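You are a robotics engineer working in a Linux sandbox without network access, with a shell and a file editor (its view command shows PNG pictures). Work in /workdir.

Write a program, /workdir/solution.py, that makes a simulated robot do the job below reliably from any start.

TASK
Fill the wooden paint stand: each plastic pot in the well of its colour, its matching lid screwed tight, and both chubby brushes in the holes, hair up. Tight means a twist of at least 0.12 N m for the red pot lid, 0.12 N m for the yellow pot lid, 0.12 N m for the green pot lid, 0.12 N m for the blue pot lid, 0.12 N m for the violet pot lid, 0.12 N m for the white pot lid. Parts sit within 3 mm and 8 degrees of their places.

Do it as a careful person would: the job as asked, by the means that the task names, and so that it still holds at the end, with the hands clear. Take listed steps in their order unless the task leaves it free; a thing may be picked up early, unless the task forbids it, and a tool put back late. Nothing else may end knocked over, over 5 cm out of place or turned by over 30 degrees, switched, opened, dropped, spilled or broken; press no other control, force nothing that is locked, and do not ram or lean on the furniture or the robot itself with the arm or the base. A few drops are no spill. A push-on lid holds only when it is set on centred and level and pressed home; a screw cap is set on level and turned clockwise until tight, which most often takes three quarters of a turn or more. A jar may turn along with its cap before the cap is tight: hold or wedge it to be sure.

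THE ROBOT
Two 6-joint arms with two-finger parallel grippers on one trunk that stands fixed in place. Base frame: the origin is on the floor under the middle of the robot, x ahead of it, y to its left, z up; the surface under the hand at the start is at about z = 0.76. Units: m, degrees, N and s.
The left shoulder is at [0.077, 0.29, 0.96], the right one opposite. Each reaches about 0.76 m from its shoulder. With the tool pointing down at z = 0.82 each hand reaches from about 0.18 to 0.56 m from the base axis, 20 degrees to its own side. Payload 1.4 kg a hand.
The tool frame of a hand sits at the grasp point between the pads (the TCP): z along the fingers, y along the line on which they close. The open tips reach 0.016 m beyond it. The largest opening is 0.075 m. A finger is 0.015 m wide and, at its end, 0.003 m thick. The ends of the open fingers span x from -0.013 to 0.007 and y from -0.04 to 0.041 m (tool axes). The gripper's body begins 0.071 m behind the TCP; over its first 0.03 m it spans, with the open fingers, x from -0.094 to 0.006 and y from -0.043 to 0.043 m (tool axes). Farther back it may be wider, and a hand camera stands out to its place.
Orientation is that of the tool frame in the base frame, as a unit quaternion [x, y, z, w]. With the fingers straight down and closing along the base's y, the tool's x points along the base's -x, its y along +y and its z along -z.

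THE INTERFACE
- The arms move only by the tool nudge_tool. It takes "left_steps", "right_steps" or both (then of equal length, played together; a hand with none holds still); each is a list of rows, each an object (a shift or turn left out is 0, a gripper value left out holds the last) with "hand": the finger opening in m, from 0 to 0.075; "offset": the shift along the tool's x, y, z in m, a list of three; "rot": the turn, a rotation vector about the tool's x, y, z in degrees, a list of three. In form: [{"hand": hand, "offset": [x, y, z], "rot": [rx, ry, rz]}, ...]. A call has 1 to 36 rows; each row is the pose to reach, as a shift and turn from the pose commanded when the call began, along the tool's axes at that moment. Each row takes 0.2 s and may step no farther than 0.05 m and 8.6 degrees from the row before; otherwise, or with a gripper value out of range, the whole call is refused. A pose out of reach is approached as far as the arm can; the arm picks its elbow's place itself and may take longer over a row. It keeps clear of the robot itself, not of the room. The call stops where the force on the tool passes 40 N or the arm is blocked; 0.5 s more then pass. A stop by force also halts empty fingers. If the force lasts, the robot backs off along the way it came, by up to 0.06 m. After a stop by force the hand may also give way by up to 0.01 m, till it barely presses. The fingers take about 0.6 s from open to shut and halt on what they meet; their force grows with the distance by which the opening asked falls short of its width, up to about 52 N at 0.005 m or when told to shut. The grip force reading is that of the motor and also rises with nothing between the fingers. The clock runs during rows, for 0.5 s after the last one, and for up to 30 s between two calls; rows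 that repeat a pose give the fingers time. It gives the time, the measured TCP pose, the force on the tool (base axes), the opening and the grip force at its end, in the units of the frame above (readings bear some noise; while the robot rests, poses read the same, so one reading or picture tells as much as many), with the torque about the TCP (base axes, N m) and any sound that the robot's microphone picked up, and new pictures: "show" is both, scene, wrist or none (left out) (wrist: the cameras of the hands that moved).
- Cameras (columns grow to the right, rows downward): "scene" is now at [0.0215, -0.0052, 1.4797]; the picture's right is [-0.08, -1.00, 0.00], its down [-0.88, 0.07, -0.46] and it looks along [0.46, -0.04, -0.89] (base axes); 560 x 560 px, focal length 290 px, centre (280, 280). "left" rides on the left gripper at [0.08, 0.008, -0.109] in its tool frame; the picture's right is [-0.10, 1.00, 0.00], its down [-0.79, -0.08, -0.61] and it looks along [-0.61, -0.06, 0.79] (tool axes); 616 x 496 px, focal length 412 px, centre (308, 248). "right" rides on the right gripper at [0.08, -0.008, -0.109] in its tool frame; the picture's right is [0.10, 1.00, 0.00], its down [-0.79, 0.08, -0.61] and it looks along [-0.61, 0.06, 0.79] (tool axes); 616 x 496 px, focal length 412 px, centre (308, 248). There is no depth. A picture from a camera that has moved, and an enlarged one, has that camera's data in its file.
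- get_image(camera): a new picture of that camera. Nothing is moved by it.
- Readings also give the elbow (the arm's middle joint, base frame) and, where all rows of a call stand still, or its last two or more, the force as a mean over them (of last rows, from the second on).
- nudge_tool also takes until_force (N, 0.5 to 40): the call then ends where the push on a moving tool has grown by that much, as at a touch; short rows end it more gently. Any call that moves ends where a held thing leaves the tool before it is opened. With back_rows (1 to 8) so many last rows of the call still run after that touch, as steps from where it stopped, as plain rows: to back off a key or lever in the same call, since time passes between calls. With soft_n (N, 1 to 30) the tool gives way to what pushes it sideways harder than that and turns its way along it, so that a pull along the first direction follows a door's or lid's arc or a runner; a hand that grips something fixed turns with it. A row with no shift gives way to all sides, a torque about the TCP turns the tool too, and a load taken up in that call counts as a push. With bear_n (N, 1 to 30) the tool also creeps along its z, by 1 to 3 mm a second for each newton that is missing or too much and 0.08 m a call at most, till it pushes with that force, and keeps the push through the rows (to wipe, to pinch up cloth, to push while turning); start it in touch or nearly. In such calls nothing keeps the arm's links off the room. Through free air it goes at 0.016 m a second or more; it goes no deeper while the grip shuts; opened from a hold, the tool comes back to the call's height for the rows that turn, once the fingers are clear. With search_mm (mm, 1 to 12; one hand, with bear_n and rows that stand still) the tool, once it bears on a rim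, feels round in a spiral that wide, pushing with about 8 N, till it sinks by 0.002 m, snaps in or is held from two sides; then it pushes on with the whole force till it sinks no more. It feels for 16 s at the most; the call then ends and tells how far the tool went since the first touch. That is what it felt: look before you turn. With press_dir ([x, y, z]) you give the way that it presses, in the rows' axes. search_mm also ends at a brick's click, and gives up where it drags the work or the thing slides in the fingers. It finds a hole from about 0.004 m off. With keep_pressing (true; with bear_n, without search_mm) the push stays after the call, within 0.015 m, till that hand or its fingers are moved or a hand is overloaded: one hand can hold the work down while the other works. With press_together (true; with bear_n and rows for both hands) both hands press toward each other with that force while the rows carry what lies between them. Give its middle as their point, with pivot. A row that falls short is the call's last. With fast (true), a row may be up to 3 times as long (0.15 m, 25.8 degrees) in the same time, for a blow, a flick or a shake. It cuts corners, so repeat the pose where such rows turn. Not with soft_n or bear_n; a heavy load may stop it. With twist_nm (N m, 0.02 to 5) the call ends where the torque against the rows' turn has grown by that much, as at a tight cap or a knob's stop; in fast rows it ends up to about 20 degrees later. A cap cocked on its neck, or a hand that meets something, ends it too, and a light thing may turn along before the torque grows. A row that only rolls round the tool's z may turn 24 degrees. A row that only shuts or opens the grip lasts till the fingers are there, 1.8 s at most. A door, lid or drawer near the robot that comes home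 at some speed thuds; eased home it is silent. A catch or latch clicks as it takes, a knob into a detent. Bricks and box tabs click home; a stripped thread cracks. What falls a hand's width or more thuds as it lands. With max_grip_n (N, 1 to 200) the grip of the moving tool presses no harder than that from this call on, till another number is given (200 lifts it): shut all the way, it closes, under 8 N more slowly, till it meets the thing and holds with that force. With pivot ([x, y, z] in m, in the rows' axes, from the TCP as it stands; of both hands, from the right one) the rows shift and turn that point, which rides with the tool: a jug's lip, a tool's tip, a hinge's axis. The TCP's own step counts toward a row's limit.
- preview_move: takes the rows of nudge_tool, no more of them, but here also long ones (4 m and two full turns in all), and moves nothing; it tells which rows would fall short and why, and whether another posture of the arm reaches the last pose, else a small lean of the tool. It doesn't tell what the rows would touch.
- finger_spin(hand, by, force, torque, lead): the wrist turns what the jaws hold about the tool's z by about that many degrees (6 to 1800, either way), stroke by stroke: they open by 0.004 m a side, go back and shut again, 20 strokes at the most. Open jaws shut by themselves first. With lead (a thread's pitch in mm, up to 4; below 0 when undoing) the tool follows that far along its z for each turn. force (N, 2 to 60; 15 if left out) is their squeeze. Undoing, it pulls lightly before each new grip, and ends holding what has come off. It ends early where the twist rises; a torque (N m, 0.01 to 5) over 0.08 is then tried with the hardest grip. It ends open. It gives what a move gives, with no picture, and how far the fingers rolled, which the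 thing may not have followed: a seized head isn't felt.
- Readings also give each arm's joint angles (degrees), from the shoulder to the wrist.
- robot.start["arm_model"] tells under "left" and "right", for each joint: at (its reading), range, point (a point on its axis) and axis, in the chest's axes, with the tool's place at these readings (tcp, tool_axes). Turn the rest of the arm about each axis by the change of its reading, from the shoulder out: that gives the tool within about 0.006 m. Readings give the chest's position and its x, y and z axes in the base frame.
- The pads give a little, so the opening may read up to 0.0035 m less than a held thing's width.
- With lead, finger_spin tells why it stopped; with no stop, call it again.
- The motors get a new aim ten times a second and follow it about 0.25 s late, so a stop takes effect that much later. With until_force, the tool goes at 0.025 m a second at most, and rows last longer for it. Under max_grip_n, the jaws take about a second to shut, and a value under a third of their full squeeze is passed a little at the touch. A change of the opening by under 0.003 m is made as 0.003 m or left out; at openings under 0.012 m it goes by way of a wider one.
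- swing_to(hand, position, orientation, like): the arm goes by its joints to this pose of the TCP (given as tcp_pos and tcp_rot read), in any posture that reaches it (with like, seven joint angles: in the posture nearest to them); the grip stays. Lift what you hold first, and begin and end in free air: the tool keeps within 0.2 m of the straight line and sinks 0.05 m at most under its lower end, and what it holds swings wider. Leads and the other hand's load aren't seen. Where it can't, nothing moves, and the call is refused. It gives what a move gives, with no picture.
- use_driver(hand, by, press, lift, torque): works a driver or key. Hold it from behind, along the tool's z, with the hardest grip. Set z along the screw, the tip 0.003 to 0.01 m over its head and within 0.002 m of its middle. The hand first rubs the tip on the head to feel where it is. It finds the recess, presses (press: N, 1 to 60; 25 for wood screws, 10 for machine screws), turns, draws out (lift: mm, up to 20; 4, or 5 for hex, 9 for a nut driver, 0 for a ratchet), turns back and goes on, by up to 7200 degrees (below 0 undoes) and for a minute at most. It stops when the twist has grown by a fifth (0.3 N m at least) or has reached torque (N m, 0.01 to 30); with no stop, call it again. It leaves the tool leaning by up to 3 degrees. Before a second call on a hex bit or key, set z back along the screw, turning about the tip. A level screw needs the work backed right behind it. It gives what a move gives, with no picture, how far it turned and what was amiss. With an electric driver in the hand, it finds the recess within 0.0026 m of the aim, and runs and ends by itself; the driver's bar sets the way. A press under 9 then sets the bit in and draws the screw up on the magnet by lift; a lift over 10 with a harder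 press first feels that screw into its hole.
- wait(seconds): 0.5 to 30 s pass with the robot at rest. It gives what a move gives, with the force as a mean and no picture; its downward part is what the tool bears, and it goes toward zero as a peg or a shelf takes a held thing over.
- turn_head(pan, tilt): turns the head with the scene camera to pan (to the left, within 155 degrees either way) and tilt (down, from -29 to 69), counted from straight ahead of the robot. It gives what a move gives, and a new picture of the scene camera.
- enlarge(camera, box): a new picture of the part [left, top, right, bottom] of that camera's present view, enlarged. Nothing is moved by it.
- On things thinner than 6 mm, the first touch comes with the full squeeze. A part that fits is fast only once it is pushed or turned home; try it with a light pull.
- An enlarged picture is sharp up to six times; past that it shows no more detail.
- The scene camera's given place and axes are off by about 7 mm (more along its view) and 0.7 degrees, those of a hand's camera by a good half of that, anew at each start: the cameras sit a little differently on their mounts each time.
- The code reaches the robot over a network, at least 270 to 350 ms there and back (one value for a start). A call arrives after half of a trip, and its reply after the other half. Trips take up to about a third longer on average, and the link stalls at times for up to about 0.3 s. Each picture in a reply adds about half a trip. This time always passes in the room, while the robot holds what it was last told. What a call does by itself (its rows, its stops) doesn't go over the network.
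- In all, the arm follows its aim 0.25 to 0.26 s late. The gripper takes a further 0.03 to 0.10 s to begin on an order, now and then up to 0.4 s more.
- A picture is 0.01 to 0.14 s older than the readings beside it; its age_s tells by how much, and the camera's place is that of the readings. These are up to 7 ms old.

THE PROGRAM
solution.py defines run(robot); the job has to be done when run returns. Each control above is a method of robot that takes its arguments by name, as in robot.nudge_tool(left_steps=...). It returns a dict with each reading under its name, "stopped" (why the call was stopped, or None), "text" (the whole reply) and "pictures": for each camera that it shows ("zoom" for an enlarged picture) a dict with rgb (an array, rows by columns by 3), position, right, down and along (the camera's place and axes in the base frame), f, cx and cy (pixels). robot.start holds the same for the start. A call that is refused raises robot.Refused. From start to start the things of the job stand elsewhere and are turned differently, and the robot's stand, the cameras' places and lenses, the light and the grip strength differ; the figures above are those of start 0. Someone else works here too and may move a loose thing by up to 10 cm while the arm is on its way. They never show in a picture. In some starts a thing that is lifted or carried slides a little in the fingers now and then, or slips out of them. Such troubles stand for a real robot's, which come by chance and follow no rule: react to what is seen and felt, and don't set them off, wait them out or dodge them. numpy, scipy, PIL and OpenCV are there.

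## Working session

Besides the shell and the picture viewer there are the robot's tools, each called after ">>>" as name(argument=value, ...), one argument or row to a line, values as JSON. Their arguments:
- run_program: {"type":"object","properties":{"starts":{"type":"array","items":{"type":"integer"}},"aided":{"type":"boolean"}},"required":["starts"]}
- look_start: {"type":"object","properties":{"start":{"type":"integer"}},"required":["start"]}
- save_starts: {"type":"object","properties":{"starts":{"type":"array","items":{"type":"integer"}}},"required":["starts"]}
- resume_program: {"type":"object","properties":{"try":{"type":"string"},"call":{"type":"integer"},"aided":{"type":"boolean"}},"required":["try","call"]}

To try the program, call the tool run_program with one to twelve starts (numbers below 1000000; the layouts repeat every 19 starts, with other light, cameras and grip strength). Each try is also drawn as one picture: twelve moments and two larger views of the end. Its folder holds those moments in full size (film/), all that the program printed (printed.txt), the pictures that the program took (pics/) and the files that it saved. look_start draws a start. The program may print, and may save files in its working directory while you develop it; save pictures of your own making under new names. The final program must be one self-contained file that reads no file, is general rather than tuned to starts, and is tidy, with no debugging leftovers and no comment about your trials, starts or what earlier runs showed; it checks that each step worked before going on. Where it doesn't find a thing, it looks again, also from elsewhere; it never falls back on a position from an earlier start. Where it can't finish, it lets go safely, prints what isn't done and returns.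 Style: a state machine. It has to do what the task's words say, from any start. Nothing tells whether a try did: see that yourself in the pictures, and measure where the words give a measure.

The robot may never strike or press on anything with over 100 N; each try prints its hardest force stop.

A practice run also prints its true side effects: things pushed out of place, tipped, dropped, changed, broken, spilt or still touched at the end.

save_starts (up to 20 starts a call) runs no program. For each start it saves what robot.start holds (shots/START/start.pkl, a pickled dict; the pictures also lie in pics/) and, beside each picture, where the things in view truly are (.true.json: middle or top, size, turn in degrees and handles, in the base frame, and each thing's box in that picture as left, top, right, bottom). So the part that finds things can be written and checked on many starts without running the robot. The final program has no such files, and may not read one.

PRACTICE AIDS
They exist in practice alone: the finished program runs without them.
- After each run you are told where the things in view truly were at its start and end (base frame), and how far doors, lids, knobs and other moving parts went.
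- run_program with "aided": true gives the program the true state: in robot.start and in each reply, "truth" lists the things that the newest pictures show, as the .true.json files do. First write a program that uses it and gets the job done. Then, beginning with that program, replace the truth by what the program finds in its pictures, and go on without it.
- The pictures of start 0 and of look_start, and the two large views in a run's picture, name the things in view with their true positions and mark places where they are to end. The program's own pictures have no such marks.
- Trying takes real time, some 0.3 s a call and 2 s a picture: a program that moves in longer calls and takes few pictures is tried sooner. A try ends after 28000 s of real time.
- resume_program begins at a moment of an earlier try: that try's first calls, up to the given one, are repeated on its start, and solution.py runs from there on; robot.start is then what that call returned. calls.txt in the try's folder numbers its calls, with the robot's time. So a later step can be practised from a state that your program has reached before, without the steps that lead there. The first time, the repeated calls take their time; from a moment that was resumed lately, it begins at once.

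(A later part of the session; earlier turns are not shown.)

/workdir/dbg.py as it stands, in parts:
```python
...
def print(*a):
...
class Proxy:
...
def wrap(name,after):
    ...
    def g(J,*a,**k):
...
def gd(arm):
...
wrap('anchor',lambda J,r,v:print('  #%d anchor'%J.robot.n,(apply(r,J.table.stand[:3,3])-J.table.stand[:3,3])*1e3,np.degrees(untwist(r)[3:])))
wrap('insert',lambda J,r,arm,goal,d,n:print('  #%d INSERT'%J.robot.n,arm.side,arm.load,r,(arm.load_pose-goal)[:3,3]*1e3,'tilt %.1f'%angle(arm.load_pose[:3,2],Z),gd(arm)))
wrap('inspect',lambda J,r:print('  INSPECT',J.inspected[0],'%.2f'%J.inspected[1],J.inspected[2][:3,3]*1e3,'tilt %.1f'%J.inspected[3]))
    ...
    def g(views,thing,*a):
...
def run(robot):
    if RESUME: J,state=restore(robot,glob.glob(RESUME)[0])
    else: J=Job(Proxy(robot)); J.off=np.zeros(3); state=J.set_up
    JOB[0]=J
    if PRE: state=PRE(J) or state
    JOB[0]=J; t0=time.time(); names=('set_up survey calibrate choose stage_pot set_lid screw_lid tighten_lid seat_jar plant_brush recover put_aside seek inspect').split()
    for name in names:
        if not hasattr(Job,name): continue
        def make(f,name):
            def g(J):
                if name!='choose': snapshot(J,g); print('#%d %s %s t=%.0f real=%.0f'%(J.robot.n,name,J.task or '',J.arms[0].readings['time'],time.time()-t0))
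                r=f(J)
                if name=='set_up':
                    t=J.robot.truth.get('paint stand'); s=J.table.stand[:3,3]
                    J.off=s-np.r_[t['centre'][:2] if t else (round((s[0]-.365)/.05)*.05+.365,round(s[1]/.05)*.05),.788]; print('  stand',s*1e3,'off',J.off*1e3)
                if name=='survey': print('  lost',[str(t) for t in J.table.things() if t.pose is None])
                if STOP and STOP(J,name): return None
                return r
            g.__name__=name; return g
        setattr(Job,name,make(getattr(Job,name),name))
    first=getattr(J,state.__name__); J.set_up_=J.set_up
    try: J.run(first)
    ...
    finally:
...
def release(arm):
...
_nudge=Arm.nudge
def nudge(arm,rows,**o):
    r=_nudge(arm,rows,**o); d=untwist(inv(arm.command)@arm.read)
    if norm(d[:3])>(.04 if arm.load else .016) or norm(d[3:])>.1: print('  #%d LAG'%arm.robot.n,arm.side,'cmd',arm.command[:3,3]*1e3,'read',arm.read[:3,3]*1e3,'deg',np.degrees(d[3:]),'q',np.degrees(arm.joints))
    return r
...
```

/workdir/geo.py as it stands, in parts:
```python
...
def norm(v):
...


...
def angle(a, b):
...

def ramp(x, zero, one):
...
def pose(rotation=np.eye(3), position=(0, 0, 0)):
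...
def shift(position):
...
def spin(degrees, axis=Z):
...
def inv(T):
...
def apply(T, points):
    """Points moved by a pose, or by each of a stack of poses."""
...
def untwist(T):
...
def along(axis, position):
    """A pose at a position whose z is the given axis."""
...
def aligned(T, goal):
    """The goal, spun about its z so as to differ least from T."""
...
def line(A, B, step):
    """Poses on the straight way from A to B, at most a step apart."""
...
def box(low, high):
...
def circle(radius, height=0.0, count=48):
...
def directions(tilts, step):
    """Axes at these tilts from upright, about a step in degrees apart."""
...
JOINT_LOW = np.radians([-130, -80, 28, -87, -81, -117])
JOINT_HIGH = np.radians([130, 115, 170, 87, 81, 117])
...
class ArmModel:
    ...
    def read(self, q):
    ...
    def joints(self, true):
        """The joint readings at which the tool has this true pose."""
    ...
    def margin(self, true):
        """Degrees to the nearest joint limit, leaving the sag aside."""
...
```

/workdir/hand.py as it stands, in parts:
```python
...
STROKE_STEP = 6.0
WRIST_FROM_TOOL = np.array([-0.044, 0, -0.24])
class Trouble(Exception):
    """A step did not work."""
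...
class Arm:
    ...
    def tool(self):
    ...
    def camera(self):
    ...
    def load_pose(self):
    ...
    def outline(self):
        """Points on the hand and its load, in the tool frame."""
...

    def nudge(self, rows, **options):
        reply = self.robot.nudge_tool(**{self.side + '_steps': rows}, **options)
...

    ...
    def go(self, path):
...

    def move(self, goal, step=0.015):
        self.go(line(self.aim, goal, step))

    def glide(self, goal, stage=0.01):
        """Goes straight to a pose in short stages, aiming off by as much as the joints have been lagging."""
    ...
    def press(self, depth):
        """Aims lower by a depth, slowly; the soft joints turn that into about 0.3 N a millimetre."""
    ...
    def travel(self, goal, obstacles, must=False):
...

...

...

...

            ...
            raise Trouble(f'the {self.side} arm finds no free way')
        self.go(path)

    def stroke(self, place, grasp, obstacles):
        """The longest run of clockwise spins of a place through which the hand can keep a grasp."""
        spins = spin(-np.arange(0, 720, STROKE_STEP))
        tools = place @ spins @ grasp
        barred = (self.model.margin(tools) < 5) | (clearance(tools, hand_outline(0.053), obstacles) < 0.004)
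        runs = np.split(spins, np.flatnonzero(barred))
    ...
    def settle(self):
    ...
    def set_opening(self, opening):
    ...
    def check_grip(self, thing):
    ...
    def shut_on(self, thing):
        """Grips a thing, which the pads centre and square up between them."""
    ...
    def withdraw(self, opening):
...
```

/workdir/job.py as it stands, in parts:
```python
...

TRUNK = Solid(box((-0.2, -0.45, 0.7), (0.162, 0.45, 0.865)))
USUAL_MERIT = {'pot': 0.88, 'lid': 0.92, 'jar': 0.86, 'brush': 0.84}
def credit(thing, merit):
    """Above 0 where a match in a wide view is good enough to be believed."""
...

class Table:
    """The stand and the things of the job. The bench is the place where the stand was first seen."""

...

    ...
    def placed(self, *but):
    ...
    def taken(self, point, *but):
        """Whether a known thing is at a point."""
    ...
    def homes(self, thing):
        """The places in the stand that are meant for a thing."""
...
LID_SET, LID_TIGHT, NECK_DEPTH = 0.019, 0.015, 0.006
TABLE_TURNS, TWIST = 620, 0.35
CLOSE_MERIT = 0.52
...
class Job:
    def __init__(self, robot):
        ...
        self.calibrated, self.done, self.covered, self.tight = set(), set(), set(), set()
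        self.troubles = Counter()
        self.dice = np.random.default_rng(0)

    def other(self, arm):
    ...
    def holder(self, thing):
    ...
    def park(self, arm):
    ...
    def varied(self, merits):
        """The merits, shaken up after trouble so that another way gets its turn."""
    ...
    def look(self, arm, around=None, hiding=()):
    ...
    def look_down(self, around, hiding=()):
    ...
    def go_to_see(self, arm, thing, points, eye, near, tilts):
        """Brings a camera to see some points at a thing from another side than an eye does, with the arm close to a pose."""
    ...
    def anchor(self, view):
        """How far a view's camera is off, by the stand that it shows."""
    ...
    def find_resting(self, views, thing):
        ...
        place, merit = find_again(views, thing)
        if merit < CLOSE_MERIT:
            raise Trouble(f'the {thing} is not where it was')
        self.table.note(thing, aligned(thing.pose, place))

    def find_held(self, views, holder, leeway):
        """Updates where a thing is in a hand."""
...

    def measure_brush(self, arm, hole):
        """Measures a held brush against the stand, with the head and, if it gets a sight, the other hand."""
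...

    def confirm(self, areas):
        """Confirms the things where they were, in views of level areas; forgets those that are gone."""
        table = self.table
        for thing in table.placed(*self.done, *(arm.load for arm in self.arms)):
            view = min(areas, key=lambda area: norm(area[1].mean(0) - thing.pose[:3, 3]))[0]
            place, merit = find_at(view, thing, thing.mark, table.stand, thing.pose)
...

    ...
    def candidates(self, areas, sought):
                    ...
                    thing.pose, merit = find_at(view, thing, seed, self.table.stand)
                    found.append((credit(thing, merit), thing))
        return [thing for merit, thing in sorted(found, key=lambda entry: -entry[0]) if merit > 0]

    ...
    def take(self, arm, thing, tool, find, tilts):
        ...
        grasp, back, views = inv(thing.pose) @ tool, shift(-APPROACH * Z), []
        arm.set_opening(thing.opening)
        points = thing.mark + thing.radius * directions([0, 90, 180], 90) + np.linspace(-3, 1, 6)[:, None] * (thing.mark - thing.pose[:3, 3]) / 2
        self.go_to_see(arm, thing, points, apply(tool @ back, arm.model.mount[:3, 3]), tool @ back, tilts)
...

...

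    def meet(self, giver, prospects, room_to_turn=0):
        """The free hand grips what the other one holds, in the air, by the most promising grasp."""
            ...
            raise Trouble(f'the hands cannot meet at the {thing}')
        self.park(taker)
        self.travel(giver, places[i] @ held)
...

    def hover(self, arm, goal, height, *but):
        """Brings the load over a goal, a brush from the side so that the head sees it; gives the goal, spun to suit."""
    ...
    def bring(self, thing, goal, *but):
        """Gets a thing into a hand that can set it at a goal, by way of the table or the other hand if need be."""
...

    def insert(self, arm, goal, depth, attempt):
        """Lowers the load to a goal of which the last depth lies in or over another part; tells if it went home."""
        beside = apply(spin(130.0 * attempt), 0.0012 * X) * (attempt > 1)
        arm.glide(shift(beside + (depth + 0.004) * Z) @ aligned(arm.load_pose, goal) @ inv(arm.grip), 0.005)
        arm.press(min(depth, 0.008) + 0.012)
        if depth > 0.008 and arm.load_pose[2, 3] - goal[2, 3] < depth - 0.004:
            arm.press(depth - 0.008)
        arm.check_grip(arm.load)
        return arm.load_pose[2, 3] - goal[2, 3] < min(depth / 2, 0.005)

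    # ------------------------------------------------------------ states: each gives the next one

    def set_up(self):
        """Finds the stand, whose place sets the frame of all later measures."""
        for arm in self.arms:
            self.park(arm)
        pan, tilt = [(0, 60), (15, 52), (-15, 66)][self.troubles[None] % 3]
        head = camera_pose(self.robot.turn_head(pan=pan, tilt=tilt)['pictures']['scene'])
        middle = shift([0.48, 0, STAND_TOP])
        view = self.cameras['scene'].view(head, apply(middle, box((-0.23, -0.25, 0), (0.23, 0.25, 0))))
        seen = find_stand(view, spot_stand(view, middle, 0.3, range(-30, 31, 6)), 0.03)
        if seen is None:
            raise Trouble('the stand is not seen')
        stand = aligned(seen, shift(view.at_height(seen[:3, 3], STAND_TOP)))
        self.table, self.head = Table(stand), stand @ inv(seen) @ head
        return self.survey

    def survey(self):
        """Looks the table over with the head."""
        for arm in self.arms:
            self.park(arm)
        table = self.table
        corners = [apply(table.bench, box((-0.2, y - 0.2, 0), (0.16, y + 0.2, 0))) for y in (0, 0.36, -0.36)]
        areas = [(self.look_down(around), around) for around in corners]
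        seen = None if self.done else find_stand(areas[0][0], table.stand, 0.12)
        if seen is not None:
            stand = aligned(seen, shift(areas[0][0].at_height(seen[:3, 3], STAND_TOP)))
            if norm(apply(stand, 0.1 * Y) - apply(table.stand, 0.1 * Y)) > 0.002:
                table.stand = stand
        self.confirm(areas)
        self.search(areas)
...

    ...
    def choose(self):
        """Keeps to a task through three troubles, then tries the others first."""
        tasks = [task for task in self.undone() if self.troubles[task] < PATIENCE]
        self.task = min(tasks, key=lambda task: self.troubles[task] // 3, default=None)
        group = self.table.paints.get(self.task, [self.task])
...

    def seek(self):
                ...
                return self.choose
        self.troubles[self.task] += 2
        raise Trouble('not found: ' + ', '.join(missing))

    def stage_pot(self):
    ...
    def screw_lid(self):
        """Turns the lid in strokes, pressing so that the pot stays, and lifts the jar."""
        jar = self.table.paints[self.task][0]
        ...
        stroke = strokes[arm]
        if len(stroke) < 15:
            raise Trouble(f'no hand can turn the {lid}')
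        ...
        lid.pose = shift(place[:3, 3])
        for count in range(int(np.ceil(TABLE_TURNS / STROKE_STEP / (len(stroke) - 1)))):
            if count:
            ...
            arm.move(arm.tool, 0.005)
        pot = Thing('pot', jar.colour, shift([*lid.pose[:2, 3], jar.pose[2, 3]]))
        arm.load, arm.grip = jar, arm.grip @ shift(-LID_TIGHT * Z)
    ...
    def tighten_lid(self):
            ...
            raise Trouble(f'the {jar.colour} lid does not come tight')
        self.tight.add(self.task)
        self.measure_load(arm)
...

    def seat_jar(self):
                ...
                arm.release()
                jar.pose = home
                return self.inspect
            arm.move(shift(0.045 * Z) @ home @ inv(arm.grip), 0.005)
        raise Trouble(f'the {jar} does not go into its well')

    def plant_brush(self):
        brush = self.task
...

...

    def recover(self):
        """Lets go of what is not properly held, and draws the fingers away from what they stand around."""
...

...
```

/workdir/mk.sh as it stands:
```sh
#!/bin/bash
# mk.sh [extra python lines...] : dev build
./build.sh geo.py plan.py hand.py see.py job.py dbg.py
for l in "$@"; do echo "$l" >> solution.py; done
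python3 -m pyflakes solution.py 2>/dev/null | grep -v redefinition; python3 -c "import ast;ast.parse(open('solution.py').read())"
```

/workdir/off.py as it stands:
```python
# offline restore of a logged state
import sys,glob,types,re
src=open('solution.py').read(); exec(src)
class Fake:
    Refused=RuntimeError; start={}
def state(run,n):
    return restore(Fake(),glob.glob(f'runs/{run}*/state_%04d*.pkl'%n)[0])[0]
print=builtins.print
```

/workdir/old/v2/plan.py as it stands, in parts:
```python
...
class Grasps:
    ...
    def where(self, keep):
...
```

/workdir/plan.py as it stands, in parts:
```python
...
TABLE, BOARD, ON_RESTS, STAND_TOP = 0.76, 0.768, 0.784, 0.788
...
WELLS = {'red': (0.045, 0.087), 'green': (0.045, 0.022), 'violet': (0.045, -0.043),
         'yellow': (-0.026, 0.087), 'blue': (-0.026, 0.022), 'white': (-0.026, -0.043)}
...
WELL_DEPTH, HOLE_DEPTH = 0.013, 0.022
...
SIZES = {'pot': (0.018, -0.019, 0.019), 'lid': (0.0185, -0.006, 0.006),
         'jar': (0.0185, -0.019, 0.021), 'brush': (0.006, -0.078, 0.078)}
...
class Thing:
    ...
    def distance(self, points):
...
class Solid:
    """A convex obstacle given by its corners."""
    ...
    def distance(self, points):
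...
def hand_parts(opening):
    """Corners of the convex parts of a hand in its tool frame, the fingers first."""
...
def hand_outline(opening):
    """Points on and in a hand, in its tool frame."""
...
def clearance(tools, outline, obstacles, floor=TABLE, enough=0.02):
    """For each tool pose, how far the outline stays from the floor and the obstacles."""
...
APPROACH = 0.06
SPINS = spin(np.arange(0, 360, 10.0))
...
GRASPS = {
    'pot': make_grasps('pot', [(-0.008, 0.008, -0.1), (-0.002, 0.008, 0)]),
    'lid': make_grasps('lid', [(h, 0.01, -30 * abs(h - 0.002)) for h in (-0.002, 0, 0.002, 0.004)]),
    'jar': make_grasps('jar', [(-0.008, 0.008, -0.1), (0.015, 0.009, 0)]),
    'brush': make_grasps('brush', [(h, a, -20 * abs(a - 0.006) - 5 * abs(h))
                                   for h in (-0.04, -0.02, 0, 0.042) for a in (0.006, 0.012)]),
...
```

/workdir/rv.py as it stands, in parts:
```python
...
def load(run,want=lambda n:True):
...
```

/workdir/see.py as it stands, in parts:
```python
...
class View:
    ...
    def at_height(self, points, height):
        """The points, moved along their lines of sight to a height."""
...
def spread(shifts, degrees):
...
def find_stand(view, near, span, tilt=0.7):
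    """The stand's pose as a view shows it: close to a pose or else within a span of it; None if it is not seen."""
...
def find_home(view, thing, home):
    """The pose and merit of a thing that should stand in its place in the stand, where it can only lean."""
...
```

>>> resume_program(
  try="030_start6",
  call=196,
  aided=true,
)

```text
start 6: the program ran to its end; ended at 637 s after 90 calls; force stops 0; side effects: lid red is still touched; picture: runs/034_start6/film.png
truly, at the start (base frame, m): red paint pot middle [0.579, 0.264, 0.787], turned -115.0 degrees; yellow paint pot middle [0.639, 0.386, 0.783], turned -98.0 degrees; green paint pot middle [0.468, 0.186, 0.787], turned 127.0 degrees; blue paint pot middle [0.58, 0.19, 0.787], turned -88.0 degrees; violet paint pot middle [0.477, 0.272, 0.787], turned 28.0 degrees; white paint pot middle [0.471, 0.334, 0.787], turned 176.0 degrees; chubby paintbrush middle [0.538, 0.123, 0.784], turned -90.0 degrees; chubby paintbrush middle [0.496, -0.234, 0.784], turned -85.0 degrees; red pot lid middle [0.449, -0.325, 0.774], turned -72.0 degrees; yellow pot lid middle [0.502, -0.432, 0.774], turned -66.0 degrees; green pot lid middle [0.525, -0.323, 0.774], turned 159.0 degrees; blue pot lid middle [0.601, -0.286, 0.771], turned -40.0 degrees; violet pot lid middle [0.435, -0.487, 0.772], turned 81.0 degrees; white pot lid middle [0.611, -0.406, 0.772], turned 65.0 degrees; lid board middle [0.506, -0.345, 0.771], turned -85.0 degrees; paint pot board middle [0.538, 0.236, 0.771], turned -90.0 degrees
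truly, at the end (base frame, m): red paint pot middle [0.611, 0.038, 0.809], turned -60.0 degrees; green paint pot middle [0.468, 0.186, 0.787], turned 127.0 degrees; blue paint pot middle [0.58, 0.19, 0.787], turned -88.0 degrees; chubby paintbrush middle [0.538, 0.123, 0.784], turned -90.0 degrees; chubby paintbrush middle [0.496, -0.234, 0.784], turned -85.0 degrees; red pot lid middle [0.612, 0.038, 0.824], turned -167.0 degrees; yellow pot lid middle [0.502, -0.432, 0.774], turned -66.0 degrees; green pot lid middle [0.525, -0.323, 0.774], turned 159.0 degrees; blue pot lid middle [0.601, -0.286, 0.771], turned -40.0 degrees; violet pot lid middle [0.435, -0.487, 0.772], turned 81.0 degrees; white pot lid middle [0.611, -0.406, 0.772], turned 65.0 degrees; paint stand middle [0.565, -0.05, 0.774], turned -90.0 degrees; bottle cap middle [0.72, 0.15, 0.766], turned -90.0 degrees; violet paint jar middle [0.755, -0.067, 0.779], turned -98.0 degrees; grass painting middle [0.761, -0.051, 0.76], its own corners [[0.687, 0.053, 0.76], [0.69, -0.158, 0.76], [0.838, -0.155, 0.76], [0.837, 0.055, 0.76]], 100% lying open; paint pot board middle [0.538, 0.236, 0.771], turned -90.0 degrees
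truly, parts that move: pen drawer slides from 0 (shut) to 320 (open) mm: 0 at the start, 0 to 0 on the way, 0 at the end; spare paint drawer slides from 0 (shut) to 320 (open) mm: 0 at the start, 0 to 0 on the way, 0 at the end
trouble: the red jar does not go into its well
END #286 t=636 real=135 done 0 troubles 1
```

```bash
cd /workdir && cat runs/034_start6/log.txt | cut -c1-420 | grep -v "not done" | tail -n +8
```

```text
  #230 held left red jar 1 moved [ 0. -0.  0.] 0.3 deg m0.67 err [ 0.7  0.8 -0.1] tilt 0/3
  #232 anchor [-1.2 -0.9 -0.3] [-0.1 -0.1 -0.1]
   glide err [-0.4  0.9 -1. ]
   glide err [0.1 0.3 0.4]
   glide err [-0.3 -2.1 -1.6]
   glide err [-0.4  1.  -3.8]
   truth-home [-0.9  1.  27. ] goal-home [1.  1.  0.3]
   pressed [0.  0.6 8.1]
  #244 SAYS nudge_tool the left tool went since the first touch: [0.0015, -0.0011, -0.0006]
   searched [ 0.4 -2.7 -1.3] t 532.8 None cmd-read [1.6 4.7 7.3]
  #247 held left red jar 1 moved [ 0.  -0.2  0.7] 1.1 deg m0.60 err [ 1.  -0.9  0.1] tilt 1/2
  #249 anchor [-0.9  1.5 -0.7] [-0.  -0.1  0.2]
   glide err [ 4.7 -2.   5.1]
   glide err [-0.2 -0.4  0.7]
   glide err [-0.2 -0.3  0.3]
   glide err [-0.2  0.1  0.4]
   truth-home [ 2.1 -2.  33. ] goal-home [ 1.2 -1.6  0.7]
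   pressed [ 7.6 -2.3 12.2]
  #257 SAYS nudge_tool the left tool went since the first touch: [0.0052, -0.0012, 0.0005]
  #257 LAG left cmd [607.5  35.8 843.8] read [621.8  28.4 832.9] deg [ 1.3 -7.4 -0.5] q [-25.9  57.8  60.9  16.9  -2.5  -8.5]
   searched [14.6 -5.  11. ] t 565.1 None cmd-read [-14.3   7.4  10.9]
  #260 held left red jar 1 moved [-0.1 -0.   0.3] 0.2 deg m0.59 err [ 0.4 -0.3 -0.8] tilt 4/3
  #262 anchor [-0.6  0.6  0.4] [-0.1 -0.1  0.2]
   glide err [-3.6  3.2 -4.2]
  #266 LAG left cmd [619.4  20.3 871.1] read [607.3  30.9 832.5] deg [-1.8  5.1  0. ] q [-26.7  60.4  52.6  29.6  -4.3  -9.8]
  #267 LAG left cmd [620.4  19.3 875.5] read [607.5  30.7 833.4] deg [-1.9  5.5 -0.1] q [-26.6  60.3  52.5  29.7  -4.1  -9.8]
   glide err [-1.5  1.2 -4.6]
  #268 LAG left cmd [621.1  18.8 878.8] read [607.1  30.2 834.7] deg [-2.1  6.1 -0.1] q [-26.7  60.6  51.7  30.6  -4.1  -9.8]
   glide err [-2.   0.7 -3.3]
  #269 LAG left cmd [622.1  18.5 881.3] read [607.2  30.3 833.7] deg [-2.4  6.5 -0. ] q [-26.7  60.5  52.   30.3  -4.3  -9.7]
   glide err [-1.9  0.9 -4.3]
   truth-home [-0.9 -1.  28. ] goal-home [ 0.8 -0.8 -0.3]
  #271 LAG left cmd [621.9  18.5 869.2] read [607.8  30.9 825.4] deg [-2.3  5.7 -0.1] q [-26.6  60.2  54.9  26.9  -4.3  -9.7]
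   pressed [-0.9 -2.1  4.4]
  #272 SAYS nudge_tool the left tool went since the first touch: [0.0011, 0.0003, 0.0]
  #272 LAG left cmd [621.9  18.5 869.2] read [610.6  33.4 818.6] deg [-1.8  5.5 -0. ] q [-26.1  60.9  55.3  25.6  -3.5  -9.2]
   searched [ 1.9  0.3 -2.4] t 600.2 None cmd-read [ 11.3 -14.9  50.6]
  #275 held left red jar 1 moved [ 0.1 -0.  -0.1] 0.3 deg m0.53 err [ 1.1 -0.1  0.1] tilt 1/1
  #277 anchor [-1.5 -0.3 -0.8] [0.  0.  0.1]
   glide err [ 0.8 -1.6  3. ]
   glide err [ 1.4 -0.8  2.9]
   glide err [0.1 0.  2.1]
   glide err [ 0.8 -0.1  2.8]
   truth-home [-1.9  4.  36. ] goal-home [1.7 0.2 0.8]
   pressed [-0.2  2.2 12. ]
  #285 SAYS nudge_tool the left tool went since the first touch: [0.0015, -0.0011, 0.0]
   searched [ 2.  -1.2 -2.1] t 633.6 None cmd-read [-4.9  4.3 35. ]
trouble: the red jar does not go into its well
#286 recover red t=636 real=135
END #286 t=636 real=135 done 0 troubles 1
```

```bash
cd /workdir && cat > x5.py <<'EOF'
def tighten_lid(self):
    jar = self.table.paints[self.task][0]
    arm, grasps = self.holder(jar), GRASPS['jar'][0]
    helper = self.other(arm)
    self.meet(arm, np.where((grasps[:, 2, 2] > 0.999) & (grasps[:, 2, 3] < 0), 0, -np.inf), 150)
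    helper.settle()
    axis, start, idle, idle2 = arm.load_pose, arm.aim, helper.torque, arm.torque
    rel0=inv(helper.load_pose)@arm.load_pose; h0=helper.joints; a0=arm.joints
    out=[]
    for turned in np.arange(1.5,75,1.5):
        arm.go([axis @ spin(-turned) @ inv(axis) @ start])
        rel=np.degrees(untwist(inv(rel0)@inv(helper.load_pose)@arm.load_pose)[5])
        out.append('%.0f:%.1f/%d/%d/h%.1f'%(turned,-rel,100*(helper.torque-idle),100*(arm.torque-idle2),np.degrees(helper.joints-h0)[5]))
        if abs(helper.torque-idle)>1.3: break
    print(' '.join(out))
    raise Trouble('x')
Job.tighten_lid=tighten_lid
EOF
./mk.sh "$(cat x5.py)" "RESUME='/workdir/runs/030_start6/state_0155*.pkl'" "STOP=lambda J,n:n=='stage_pot' or sum(J.troubles.values())>0"
```

```text
(no output)
```

>>> resume_program(
  try="030_start6",
  call=155,
  aided=true,
)

```text
start 6: the program ran to its end; ended at 445 s after 69 calls; force stops 0; side effects: lid red is still touched; picture: runs/035_start6/film.png
truly, at the start (base frame, m): red paint pot middle [0.579, 0.264, 0.787], turned -115.0 degrees; yellow paint pot middle [0.639, 0.386, 0.783], turned -98.0 degrees; green paint pot middle [0.468, 0.186, 0.787], turned 127.0 degrees; blue paint pot middle [0.58, 0.19, 0.787], turned -88.0 degrees; violet paint pot middle [0.477, 0.272, 0.787], turned 28.0 degrees; white paint pot middle [0.471, 0.334, 0.787], turned 176.0 degrees; chubby paintbrush middle [0.538, 0.123, 0.784], turned -90.0 degrees; chubby paintbrush middle [0.496, -0.234, 0.784], turned -85.0 degrees; red pot lid middle [0.449, -0.325, 0.774], turned -72.0 degrees; yellow pot lid middle [0.502, -0.432, 0.774], turned -66.0 degrees; green pot lid middle [0.525, -0.323, 0.774], turned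 159.0 degrees; blue pot lid middle [0.601, -0.286, 0.771], turned -40.0 degrees; violet pot lid middle [0.435, -0.487, 0.772], turned 81.0 degrees; white pot lid middle [0.611, -0.406, 0.772], turned 65.0 degrees; lid board middle [0.506, -0.345, 0.771], turned -85.0 degrees; paint pot board middle [0.538, 0.236, 0.771], turned -90.0 degrees
truly, at the end (base frame, m): red paint pot middle [0.494, -0.003, 0.889], turned -172.0 degrees; yellow paint pot middle [0.639, 0.386, 0.783], turned -98.0 degrees; green paint pot middle [0.468, 0.186, 0.787], turned 127.0 degrees; white paint pot middle [0.471, 0.334, 0.787], turned 176.0 degrees; chubby paintbrush middle [0.538, 0.123, 0.784], turned -90.0 degrees; chubby paintbrush middle [0.496, -0.234, 0.784], turned -85.0 degrees; red pot lid middle [0.495, -0.017, 0.889], turned -179.0 degrees; green pot lid middle [0.525, -0.323, 0.774], turned 159.0 degrees; paint stand middle [0.565, -0.05, 0.774], turned -90.0 degrees; paint pot board middle [0.538, 0.236, 0.771], turned -90.0 degrees; bottle cap middle [0.72, 0.15, 0.766], turned -90.0 degrees; wide flat paintbrush middle [0.713, -0.169, 0.794], turned 64.0 degrees; mixing cup middle [0.732, -0.136, 0.775], turned -91.0 degrees; violet paint jar middle [0.755, -0.067, 0.779], turned -98.0 degrees; grass painting middle [0.761, -0.051, 0.76], its own corners [[0.687, 0.053, 0.76], [0.69, -0.158, 0.76], [0.838, -0.155, 0.76], [0.837, 0.055, 0.76]], 100% lying open; paint jar lid middle [0.79, 0.165, 0.765], turned -70.0 degrees
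truly, parts that move: pen drawer slides from 0 (shut) to 320 (open) mm: 0 at the start, 0 to 0 on the way, 0 at the end; spare paint drawer slides from 0 (shut) to 320 (open) mm: 0 at the start, 0 to 0 on the way, 0 at the end
trouble: x
END #224 t=445 real=72 done 0 troubles 1
```

```bash
cd /workdir && cat runs/035_start6/log.txt | cut -c1-1400 | grep -v -E "not done|LAG" | tail -n +4
```

```text
  #172 take left red jar grip [-0.6  0.  15.5] lean -180/-0.0 w 34.7
2:0.3/-4/-10/h0.1 3:1.3/-10/-13/h0.1 4:2.7/-9/-14/h-0.1 6:4.1/-6/-17/h-0.1 8:5.5/-9/-14/h-0.2 9:6.9/-11/-18/h-0.2 10:8.2/-14/-17/h-0.2 12:9.4/-15/-16/h-0.4 14:12.0/-18/-17/h-0.3 15:13.0/-17/-28/h-0.3 16:14.0/-16/-25/h-0.4 18:15.0/-22/-24/h-0.4 20:16.7/-25/-26/h-0.4 21:18.6/-22/-27/h-0.6 22:20.5/-20/-22/h-0.6 24:21.4/-21/-26/h-0.5 26:22.3/-22/-27/h-0.5 27:23.4/-32/-39/h-0.8 28:23.5/-47/-47/h-1.3 30:24.0/-67/-67/h-2.3 32:24.0/-78/-82/h-3.0 33:24.2/-84/-90/h-3.5 34:24.8/-95/-108/h-3.6 36:25.7/-85/-91/h-3.8 38:28.9/-81/-77/h-4.0 39:29.4/-82/-82/h-4.0 40:30.9/-71/-76/h-3.8 42:32.3/-76/-78/h-3.8 44:33.7/-72/-72/h-3.8 45:35.2/-77/-83/h-3.7 46:36.5/-85/-94/h-3.9 48:37.5/-89/-89/h-3.9 50:38.5/-97/-104/h-3.9 51:39.2/-110/-111/h-4.2 52:40.2/-102/-109/h-4.4 54:41.3/-102/-108/h-4.5 56:42.7/-114/-115/h-4.9 57:43.7/-95/-103/h-4.8 58:46.5/-84/-80/h-4.6 60:47.3/-93/-95/h-4.6 62:51.5/-73/-74/h-3.8 63:51.7/-81/-78/h-3.8 64:52.9/-86/-86/h-3.7 66:53.7/-84/-83/h-3.7 68:57.2/-38/-46/h-3.0 69:59.2/-50/-49/h-2.9 70:60.5/-49/-59/h-3.0 72:62.0/-58/-58/h-2.9 74:63.3/-48/-48/h-2.9
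trouble: x
#222 recover red t=442 real=70
END #224 t=445 real=72 done 0 troubles 1
```

```bash
cd /workdir && python3 - <<'EOF'
exec(open('off.py').read())
J=state('030_start11',160); R=J.arms[1]
T=R.read.copy(); print(T[:3,0],T[:3,3]*1e3, (R.tool-R.read)[:3,3]*1e3, np.degrees(untwist(R.tool@inv(R.read))[3:]))
for z in (.81,.8,.79,.786,.78):
    T[2,3]=z; o=hand_outline(.036); d=TRUNK.distance(apply(T,o)); print(z,'%.1f'%(d.min()*1e3),o[d.argmin()]*1e3, apply(T,o)[d.argmin()]*1e3)
J=state('030_start0',1546); print(J.table.paints['blue'][0].pose[:3,3]*1e3)
EOF
```

```text
[ 0.7 -0.7 -0. ] [250.2 -34.4 831.9] [ 6.2 -3.4 -2.6] [-0.9 -0.3 -0.1]
0.81 5.7 [-78.3  36.7 -54. ] [167.7 -10.2 864.8]
0.8 1.2 [-85.6  42.9 -65.3] [158.2 -10.1 866.2]
0.79 -3.8 [-85.6  42.9 -65.3] [158.2 -10.1 856.2]
0.786 -7.0 [-97.  46. -71.] [147.7  -4.9 858. ]
0.78 -13.0 [-97.  46. -71.] [147.7  -4.9 852. ]
[281.  -43.9 780.6]
```

```bash
cd /workdir && mkdir -p old/v4 && cp geo.py plan.py hand.py see.py job.py dbg.py old/v4/ && python3 - <<'EOF'
def sub(s,a,b):
    assert s.count(a)==1,(s.count(a),a)
    return s.replace(a,b)
def between(s,a,b,new):
    i=s.index(a); j=s.index(b,i)
    return s[:i]+new+s[j:]
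s=open('hand.py').read()
s=between(s,"    def nudge(self","    def move(self",'''    def nudge(self, rows):
        """After a stop, or a row out of reach, the robot counts from where the tool has got to."""
        reply = self.robot.nudge_tool(**{self.side + '_steps': rows})
        self.readings.update(reply)
        if reply['stopped'] or 'out of reach' in reply['text']:
            self.command = self.read
            raise Trouble(f"the {self.side} arm {reply['stopped'] or 'fell short'}")

    def go(self, path):
        """Goes through true poses, a row for each."""
        aims = [self.command]
        for aim in self.model.read(np.clip(self.model.joints(path), JOINT_LOW, JOINT_HIGH)):
            aims.extend(line(aims[-1], aim, 0.04))
        for first in range(1, len(aims), 24):
            part = np.array(aims[first:first + 24])
            ways, self.command = untwist(inv(self.command) @ part), part[-1]
            self.nudge([{'offset': way[:3].tolist(), 'rot': np.degrees(way[3:]).tolist()} for way in ways])

''')
s=sub(s,"""        self.go(path)

    def stroke""","""        self.go(path)
        miss = untwist(inv(self.command) @ self.read)
        if norm(miss[:3]) > 0.03 or norm(miss[3:]) > 0.12:
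            self.command = self.read
            raise Trouble(f'the {self.side} arm has not arrived')

    def stroke""")
open('hand.py','w').write(s)

s=open('job.py').read()
s=sub(s,"TRUNK = Solid(box((-0.2, -0.45, 0.7), (0.162, 0.45, 0.865)))","TRUNK = Solid(box((-0.2, -0.45, 0.7), (0.168, 0.45, 0.89)))")
s=sub(s,"TABLE_TURNS, TWIST = 620, 0.35","TABLE_TURN, AIR_TURN = 520, 150\nSTOP_TWIST, SLIP_TWIST = 0.42, 0.27")
s=sub(s,"        self.troubles = Counter()\n","        self.troubles, self.barren = Counter(), []\n")
s=sub(s,"""        if merit < CLOSE_MERIT:
            raise Trouble(f'the {thing} is not where it was')
""","""        if merit < CLOSE_MERIT:
            self.barren.append(Thing(thing.kind, thing.colour, thing.pose))
            thing.pose = None
            raise Trouble(f'the {thing} is not where it was')
""")
s=between(s,"    def measure_brush(","    def confirm(",'''    def look_at_brush(self, arm, brush, hole, eye):
        """A view, set right by the stand, of an upright brush and its hole from another side than an eye's."""
        points = np.r_[apply(brush.pose, np.linspace(-0.05, 0.02, 4)[:, None] * Z), hole + circle(0.015, 0.002, 4)]
        self.go_to_see(arm, brush, points, eye, arm.tool, (40, 50, 60, 70))
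        view = self.look(arm, hole + box((-0.07, -0.07, -0.01), (0.07, 0.07, 0.13)), [*self.done, brush])
        view.camera = self.anchor(view) @ view.camera
        return view

    def measure_brush(self, arm, hole):
        """Measures a held brush against the stand, with the other hand's camera from two sides."""
        brush, helper = arm.load, self.other(arm)
        brush.pose = arm.load_pose
        first = self.look_at_brush(helper, brush, hole, arm.camera[:3, 3])
        second = self.look_at_brush(helper, brush, hole, first.eye)
        self.find_held([first, second], arm, spread(0.003, 3))
        arm.grip = inv(arm.tool) @ brush.pose

''')
s=sub(s,"""        for thing in table.placed(*self.done, *(arm.load for arm in self.arms)):
""","""        planted = [brush for brush in table.placed() if brush.kind == 'brush' and brush.pose[2, 2] > 0.9]
        for thing in table.placed(*self.done, *planted, *(arm.load for arm in self.arms)):
""")
s=sub(s,"""                    found.append((credit(thing, merit), thing))
""","""                    doubt = sum(str(other) == str(thing) and other.distance(seed) < 0.02 for other in self.barren)
                    found.append((credit(thing, merit) - 0.12 * doubt, thing))
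""")
s=between(s,"    def meet(self","        self.park(taker)",'''    def meet(self, giver, prospects, sweep=0):
        """The free hand grips what the other one holds, in the air, where that one can turn it through a sweep."""
        taker, thing = self.other(giver), giver.load
        grasps, merits = GRASPS[thing.kind]
        merits, spins = merits + prospects, SPINS[::2]
        held = inv(giver.grip)
        solids = [Solid(apply(held, part)) for part in hand_parts(giver.opening)]
        tools = (spins @ grasps[np.isfinite(merits), None]).reshape(-1, 4, 4)
        gaps = np.min([clearance(tools @ shift(-back * Z), hand_outline(opening), solids, -1)
                       for back, opening in ((0, giver.opening), (0, thing.opening), (0.03, thing.opening))], 0)
        merits = np.repeat(merits[np.isfinite(merits)], len(spins)) + np.where(gaps > 0.003, 2 * ramp(gaps, 0, 0.012), -np.inf)
        best = np.argsort(-merits)[:60]
        tools, merits = tools[best], merits[best]
        x, obstacles = self.table.bench[0, 3], self.table.obstacles(thing)
        points = np.array(list(product((x - 0.12, x - 0.06, x), (-0.03, 0, 0.03), (0.87, 0.9, 0.94, 0.98))))
        places = (along(directions(range(0, 181, 30), 30), points[:, None])[:, :, None] @ spins).reshape(-1, 4, 4)
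        swept = spin(-np.arange(0, sweep + 1, 30.0)) @ held
        for tool in swept:
            places = places[(giver.model.margin(places @ tool) > 3) & (apply(places @ tool, WRIST_FROM_TOOL)[:, 2] > 0.88)]
        for tool in swept:
            places = places[clearance(places @ tool, giver.outline(), obstacles, BOARD) > 0.015]
        aims = places[:, None] @ tools
        wrists = apply(aims, WRIST_FROM_TOOL)
        margins = np.minimum(taker.model.margin(aims), giver.model.margin(places @ held)[:, None])
        apart = taker.sign * (wrists - apply(places @ held, WRIST_FROM_TOOL)[:, None])[..., 1]
        totals = self.varied(merits + 2 * ramp(margins, 3, 14) + 2 * ramp(apart, 0.1, 0.35) - 12 * places[:, None, 2, 3])
        totals[(margins < 3) | (apart < 0.12) | (wrists[..., 2] < 0.88)] = -np.inf
        for i, j in zip(*np.unravel_index(np.argsort(-totals, axis=None)[:1000], totals.shape)):
            way = aims[i, j] @ shift([0 * Z, -APPROACH * Z])
            if np.isfinite(totals[i, j]) and taker.model.margin(way[1]) > -5:
                if clearance(way, hand_outline(thing.opening), obstacles, BOARD).min() > 0.018:
                    break
        else:
            raise Trouble(f'the hands cannot meet at the {thing}')
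''')
s=between(s,"    def insert(self","    # ------------------------------------------------------------ states",'''    def insert(self, arm, goal, depth, attempt):
        """Lowers the load to a goal of which the last depth lies in or over another part; tells if it went home."""
        beside = apply(spin(130.0 * attempt), 0.0012 * X) * (attempt > 1)
        mouth, foot = shift(beside + (depth + 0.004) * Z) @ aligned(arm.load_pose, goal), SIZES[arm.load.kind][1] * Z
        for count in range(4):
            if count:
                arm.move(shift(0.016 * Z) @ arm.aim, 0.005)
            arm.glide(mouth @ inv(arm.grip), 0.005)
            miss = norm((apply(arm.load_pose, foot) - apply(mouth, foot))[:2])
            if miss < 0.0009:
                break
        self.landed = count, miss
        arm.press(min(depth, 0.008) + 0.012)
        if depth > 0.008 and arm.load_pose[2, 3] - goal[2, 3] < depth - 0.003:
            arm.press(depth - 0.006)
        arm.check_grip(arm.load)
        return arm.load_pose[2, 3] - goal[2, 3] < min(depth / 2, 0.005)

    def twirl(self, arm, lid, stroke, grasp):
        """Turns a lid in strokes, pressing so that its pot stays; a jar that turns as a whole soon walks off."""
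        turned, first = 0, lid.pose
        while True:
            arm.glide(lid.pose @ stroke[0] @ grasp, 0.006)
            arm.shut_on(lid)
            held, centre = inv(lid.pose @ stroke[0]) @ arm.tool, shift(arm.load_pose[:3, 3])
            arm.press(0.025)
            for part in np.array_split(stroke[1:], (len(stroke) + 8) // 10):
                arm.go(shift(-0.028 * Z) @ centre @ part @ held)
                turned += STROKE_STEP * len(part)
                lid.pose = shift(arm.load_pose[:3, 3])
                if turned > TABLE_TURN or (turned > 150 and norm((lid.pose - first)[:2, 3]) > 0.012):
                    return arm.move(arm.tool, 0.005)
            arm.move(arm.tool, 0.005)
            arm.load = None
            arm.set_opening(lid.opening)
            arm.go(shift(0.012 * Z) @ lid.pose @ stroke[::-1] @ grasp)

    def wring(self, arm, helper):
        """Turns a lid through one stroke while the helper holds the pot and feels the twist; tells if it came tight."""
        helper.settle()
        axis, start, idle = arm.load_pose, arm.aim, helper.torque
        turned, twists = 0, [0]
        while turned < AIR_TURN:
            turned += 3 if twists[-1] < SLIP_TWIST else 1.5
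            arm.go([axis @ spin(-turned) @ inv(axis) @ start])
            helper.check_grip(helper.load)
            twists.append(abs(helper.torque - idle))
            if twists[-1] > STOP_TWIST or min(twists[-10:]) > SLIP_TWIST:
                print('  twists', turned, ' '.join('%d' % (100 * t) for t in twists))
                return True
        print('  twists', turned, ' '.join('%d' % (100 * t) for t in twists))
        arm.set_opening(helper.load.opening)
        arm.go(axis @ spin(np.arange(-turned, 10, STROKE_STEP)) @ inv(axis) @ start)
        arm.glide(axis @ inv(arm.grip))
        arm.set_opening(0)
        arm.check_grip(helper.load)
        return False

''')
s=sub(s,"""        seen = None if self.done else find_stand(areas[0][0], table.stand, 0.12)
        if seen is not None:
            stand = aligned(seen, shift(areas[0][0].at_height(seen[:3, 3], STAND_TOP)))
            if norm(apply(stand, 0.1 * Y) - apply(table.stand, 0.1 * Y)) > 0.002:
                table.stand = stand
""","""        seen = find_stand(areas[0][0], table.stand, 0.12)
        if seen is not None:
            stand = aligned(seen, shift(areas[0][0].at_height(seen[:3, 3], STAND_TOP)))
            if norm(apply(stand, circle(0.1)) - apply(table.stand, circle(0.1))).max() > 0.003:
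                for thing in self.done:
                    thing.pose = stand @ inv(table.stand) @ thing.pose
                table.stand = stand
""")
s=sub(s,"key=lambda task: self.troubles[task] // 3, default","key=lambda task: self.troubles[task] // 3 + 1.5 * (task not in WELLS), default")
s=sub(s,"tries the others first.","tries the others first; standing brushes would be in the way.")
s=sub(s,"""        self.troubles[self.task] += 2
""","""        self.troubles[self.task] += 2
        self.barren.clear()
""")
s=sub(s,'''"""Turns the lid in strokes, pressing so that the pot stays, and lifts the jar."""''','''"""Screws the lid most of the way on, and sees that the pot comes along when it is lifted."""''')
s=sub(s,"len(stroke) < 15","len(stroke) < 12")
s=between(s,"        for count in range(int(np.ceil(TABLE_TURNS","        pot = Thing('pot', jar.colour, shift(","        self.twirl(arm, lid, stroke, grasp)\n")
s=between(s,"        self.meet(arm, np.where((grasps","        self.tight.add",'''        self.meet(arm, np.where((grasps[:, 2, 2] > 0.999) & (grasps[:, 2, 3] < 0), 0, -np.inf), AIR_TURN)
        tight = any(self.wring(arm, helper) for _ in range(4))
        helper.release()
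        self.park(helper)
        if not tight:
            raise Trouble(f'the {jar.colour} lid does not come tight')
''')
s=sub(s,"""                jar.pose = home
                return self.inspect
""","""                jar.pose = home
                return self.inspect_jar
""")
s=between(s,"    def plant_brush(self","    def recover(self",'''    def inspect_jar(self):
        """Sees with the head, the hands clear, that the jar stands in its well."""
        jar = self.table.paints[self.task][0]
        for arm in self.arms:
            self.park(arm)
        nearer = [other for other in self.done if norm((other.pose - self.head)[:2, 3]) < norm((jar.pose - self.head)[:2, 3])]
        place, merit = find_home(self.look_down(apply(jar.pose, jar.outline() * 1.3), nearer), jar, jar.pose)
        print('  INSPECT', jar, '%.2f' % merit, (place - jar.pose)[:3, 3] * 1e3, 'tilt %.1f' % angle(place[:3, 2], Z))
        if merit < 0.4:
            raise Trouble(f'the {jar} is not seen in its well')
        self.done.add(jar)
        return self.survey

    def plant_brush(self):
        brush = self.task
        home = next(home for home in self.table.homes(brush) if not self.table.taken(home[:3, 3], brush))
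        arm = self.bring(brush, home)
        home = self.hover(arm, home, HOLE_DEPTH + 0.04)
        for attempt in range(5):
            arm.glide(shift((HOLE_DEPTH + 0.018) * Z) @ aligned(arm.load_pose, home) @ inv(arm.grip))
            expected = apply(arm.load_pose, -0.078 * Z)
            self.measure_brush(arm, hole_of(home))
            if norm(apply(arm.load_pose, -0.078 * Z) - expected) < 0.008 and self.insert(arm, home, HOLE_DEPTH, attempt):
                arm.glide(aligned(arm.load_pose, home) @ inv(arm.grip))
                arm.release()
                brush.pose = home
                return self.inspect_brush
        raise Trouble(f'the {brush} does not go into its hole')

    def inspect_brush(self):
        """Sees from the side that the brush stands upright in its hole."""
        brush = self.task
        home, eye = brush.pose, self.head[:3, 3]
        for arm in (self.arms[1], *self.arms[::-1]):
            self.park(self.other(arm))
            view = self.look_at_brush(arm, brush, hole_of(home), eye)
            place, merit = find_home(view, brush, home)
            print('  INSPECT', brush, '%.2f' % merit, (place - home)[:3, 3] * 1e3, 'tilt %.1f' % angle(place[:3, 2], Z))
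            if merit > 0.45 and norm((place - home)[:2, 3]) < 0.003:
                self.done.add(brush)
                return self.survey
            eye = view.eye
        brush.pose = place if merit > 0.45 else None
        raise Trouble(f'the {brush} does not stand upright in its hole')

''')
s=sub(s,"""                arm.set_opening(thing.opening)
            elif thing and (""","""                arm.withdraw(thing.opening)
            elif thing and (""")
s=sub(s,"""class Table:""","""def hole_of(home):
    return home[:3, 3] * [1, 1, 0] + STAND_TOP * Z


class Table:""")
open('job.py','w').write(s)

s=open('dbg.py').read()
import re
s=re.sub(r"wrap\('inspect'.*\n","",s)
s=s.replace("'tilt %.1f'%angle(arm.load_pose[:3,2],Z),gd(arm)))","'tilt %.1f'%angle(arm.load_pose[:3,2],Z),gd(arm),'landed %d %.1f'%(J.landed[0],J.landed[1]*1e3)))")
s=s.replace("seek inspect'","seek inspect_jar inspect_brush'")
s=s.replace("r=_nudge(arm,rows,**o)","r=_nudge(arm,rows)")
s+='''
wrap('meet',lambda J,r,g,*a:print('  #%d met at'%J.robot.n,(g.load_pose[:3,3]-J.table.bench[:3,3]*[1,0,0])*1e3,'axis',g.load_pose[:3,2]))
'''
open('dbg.py','w').write(s)
EOF
grep -n "hiding" job.py | head -20
```

```text
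122:    def view(self, name, camera, around, arms, parts, hiding):
127:        parts = parts + limbs + [apply(thing.pose, thing.outline() * 1.12) for thing in hiding]
130:    def look(self, arm, around=None, hiding=()):
132:        return self.view(arm.side, arm.camera, around, [self.other(arm)], arm.parts()[:5], hiding)
134:    def look_down(self, around, hiding=()):
135:        return self.view('scene', self.head, around, self.arms, [TRUNK.corners], hiding)
```

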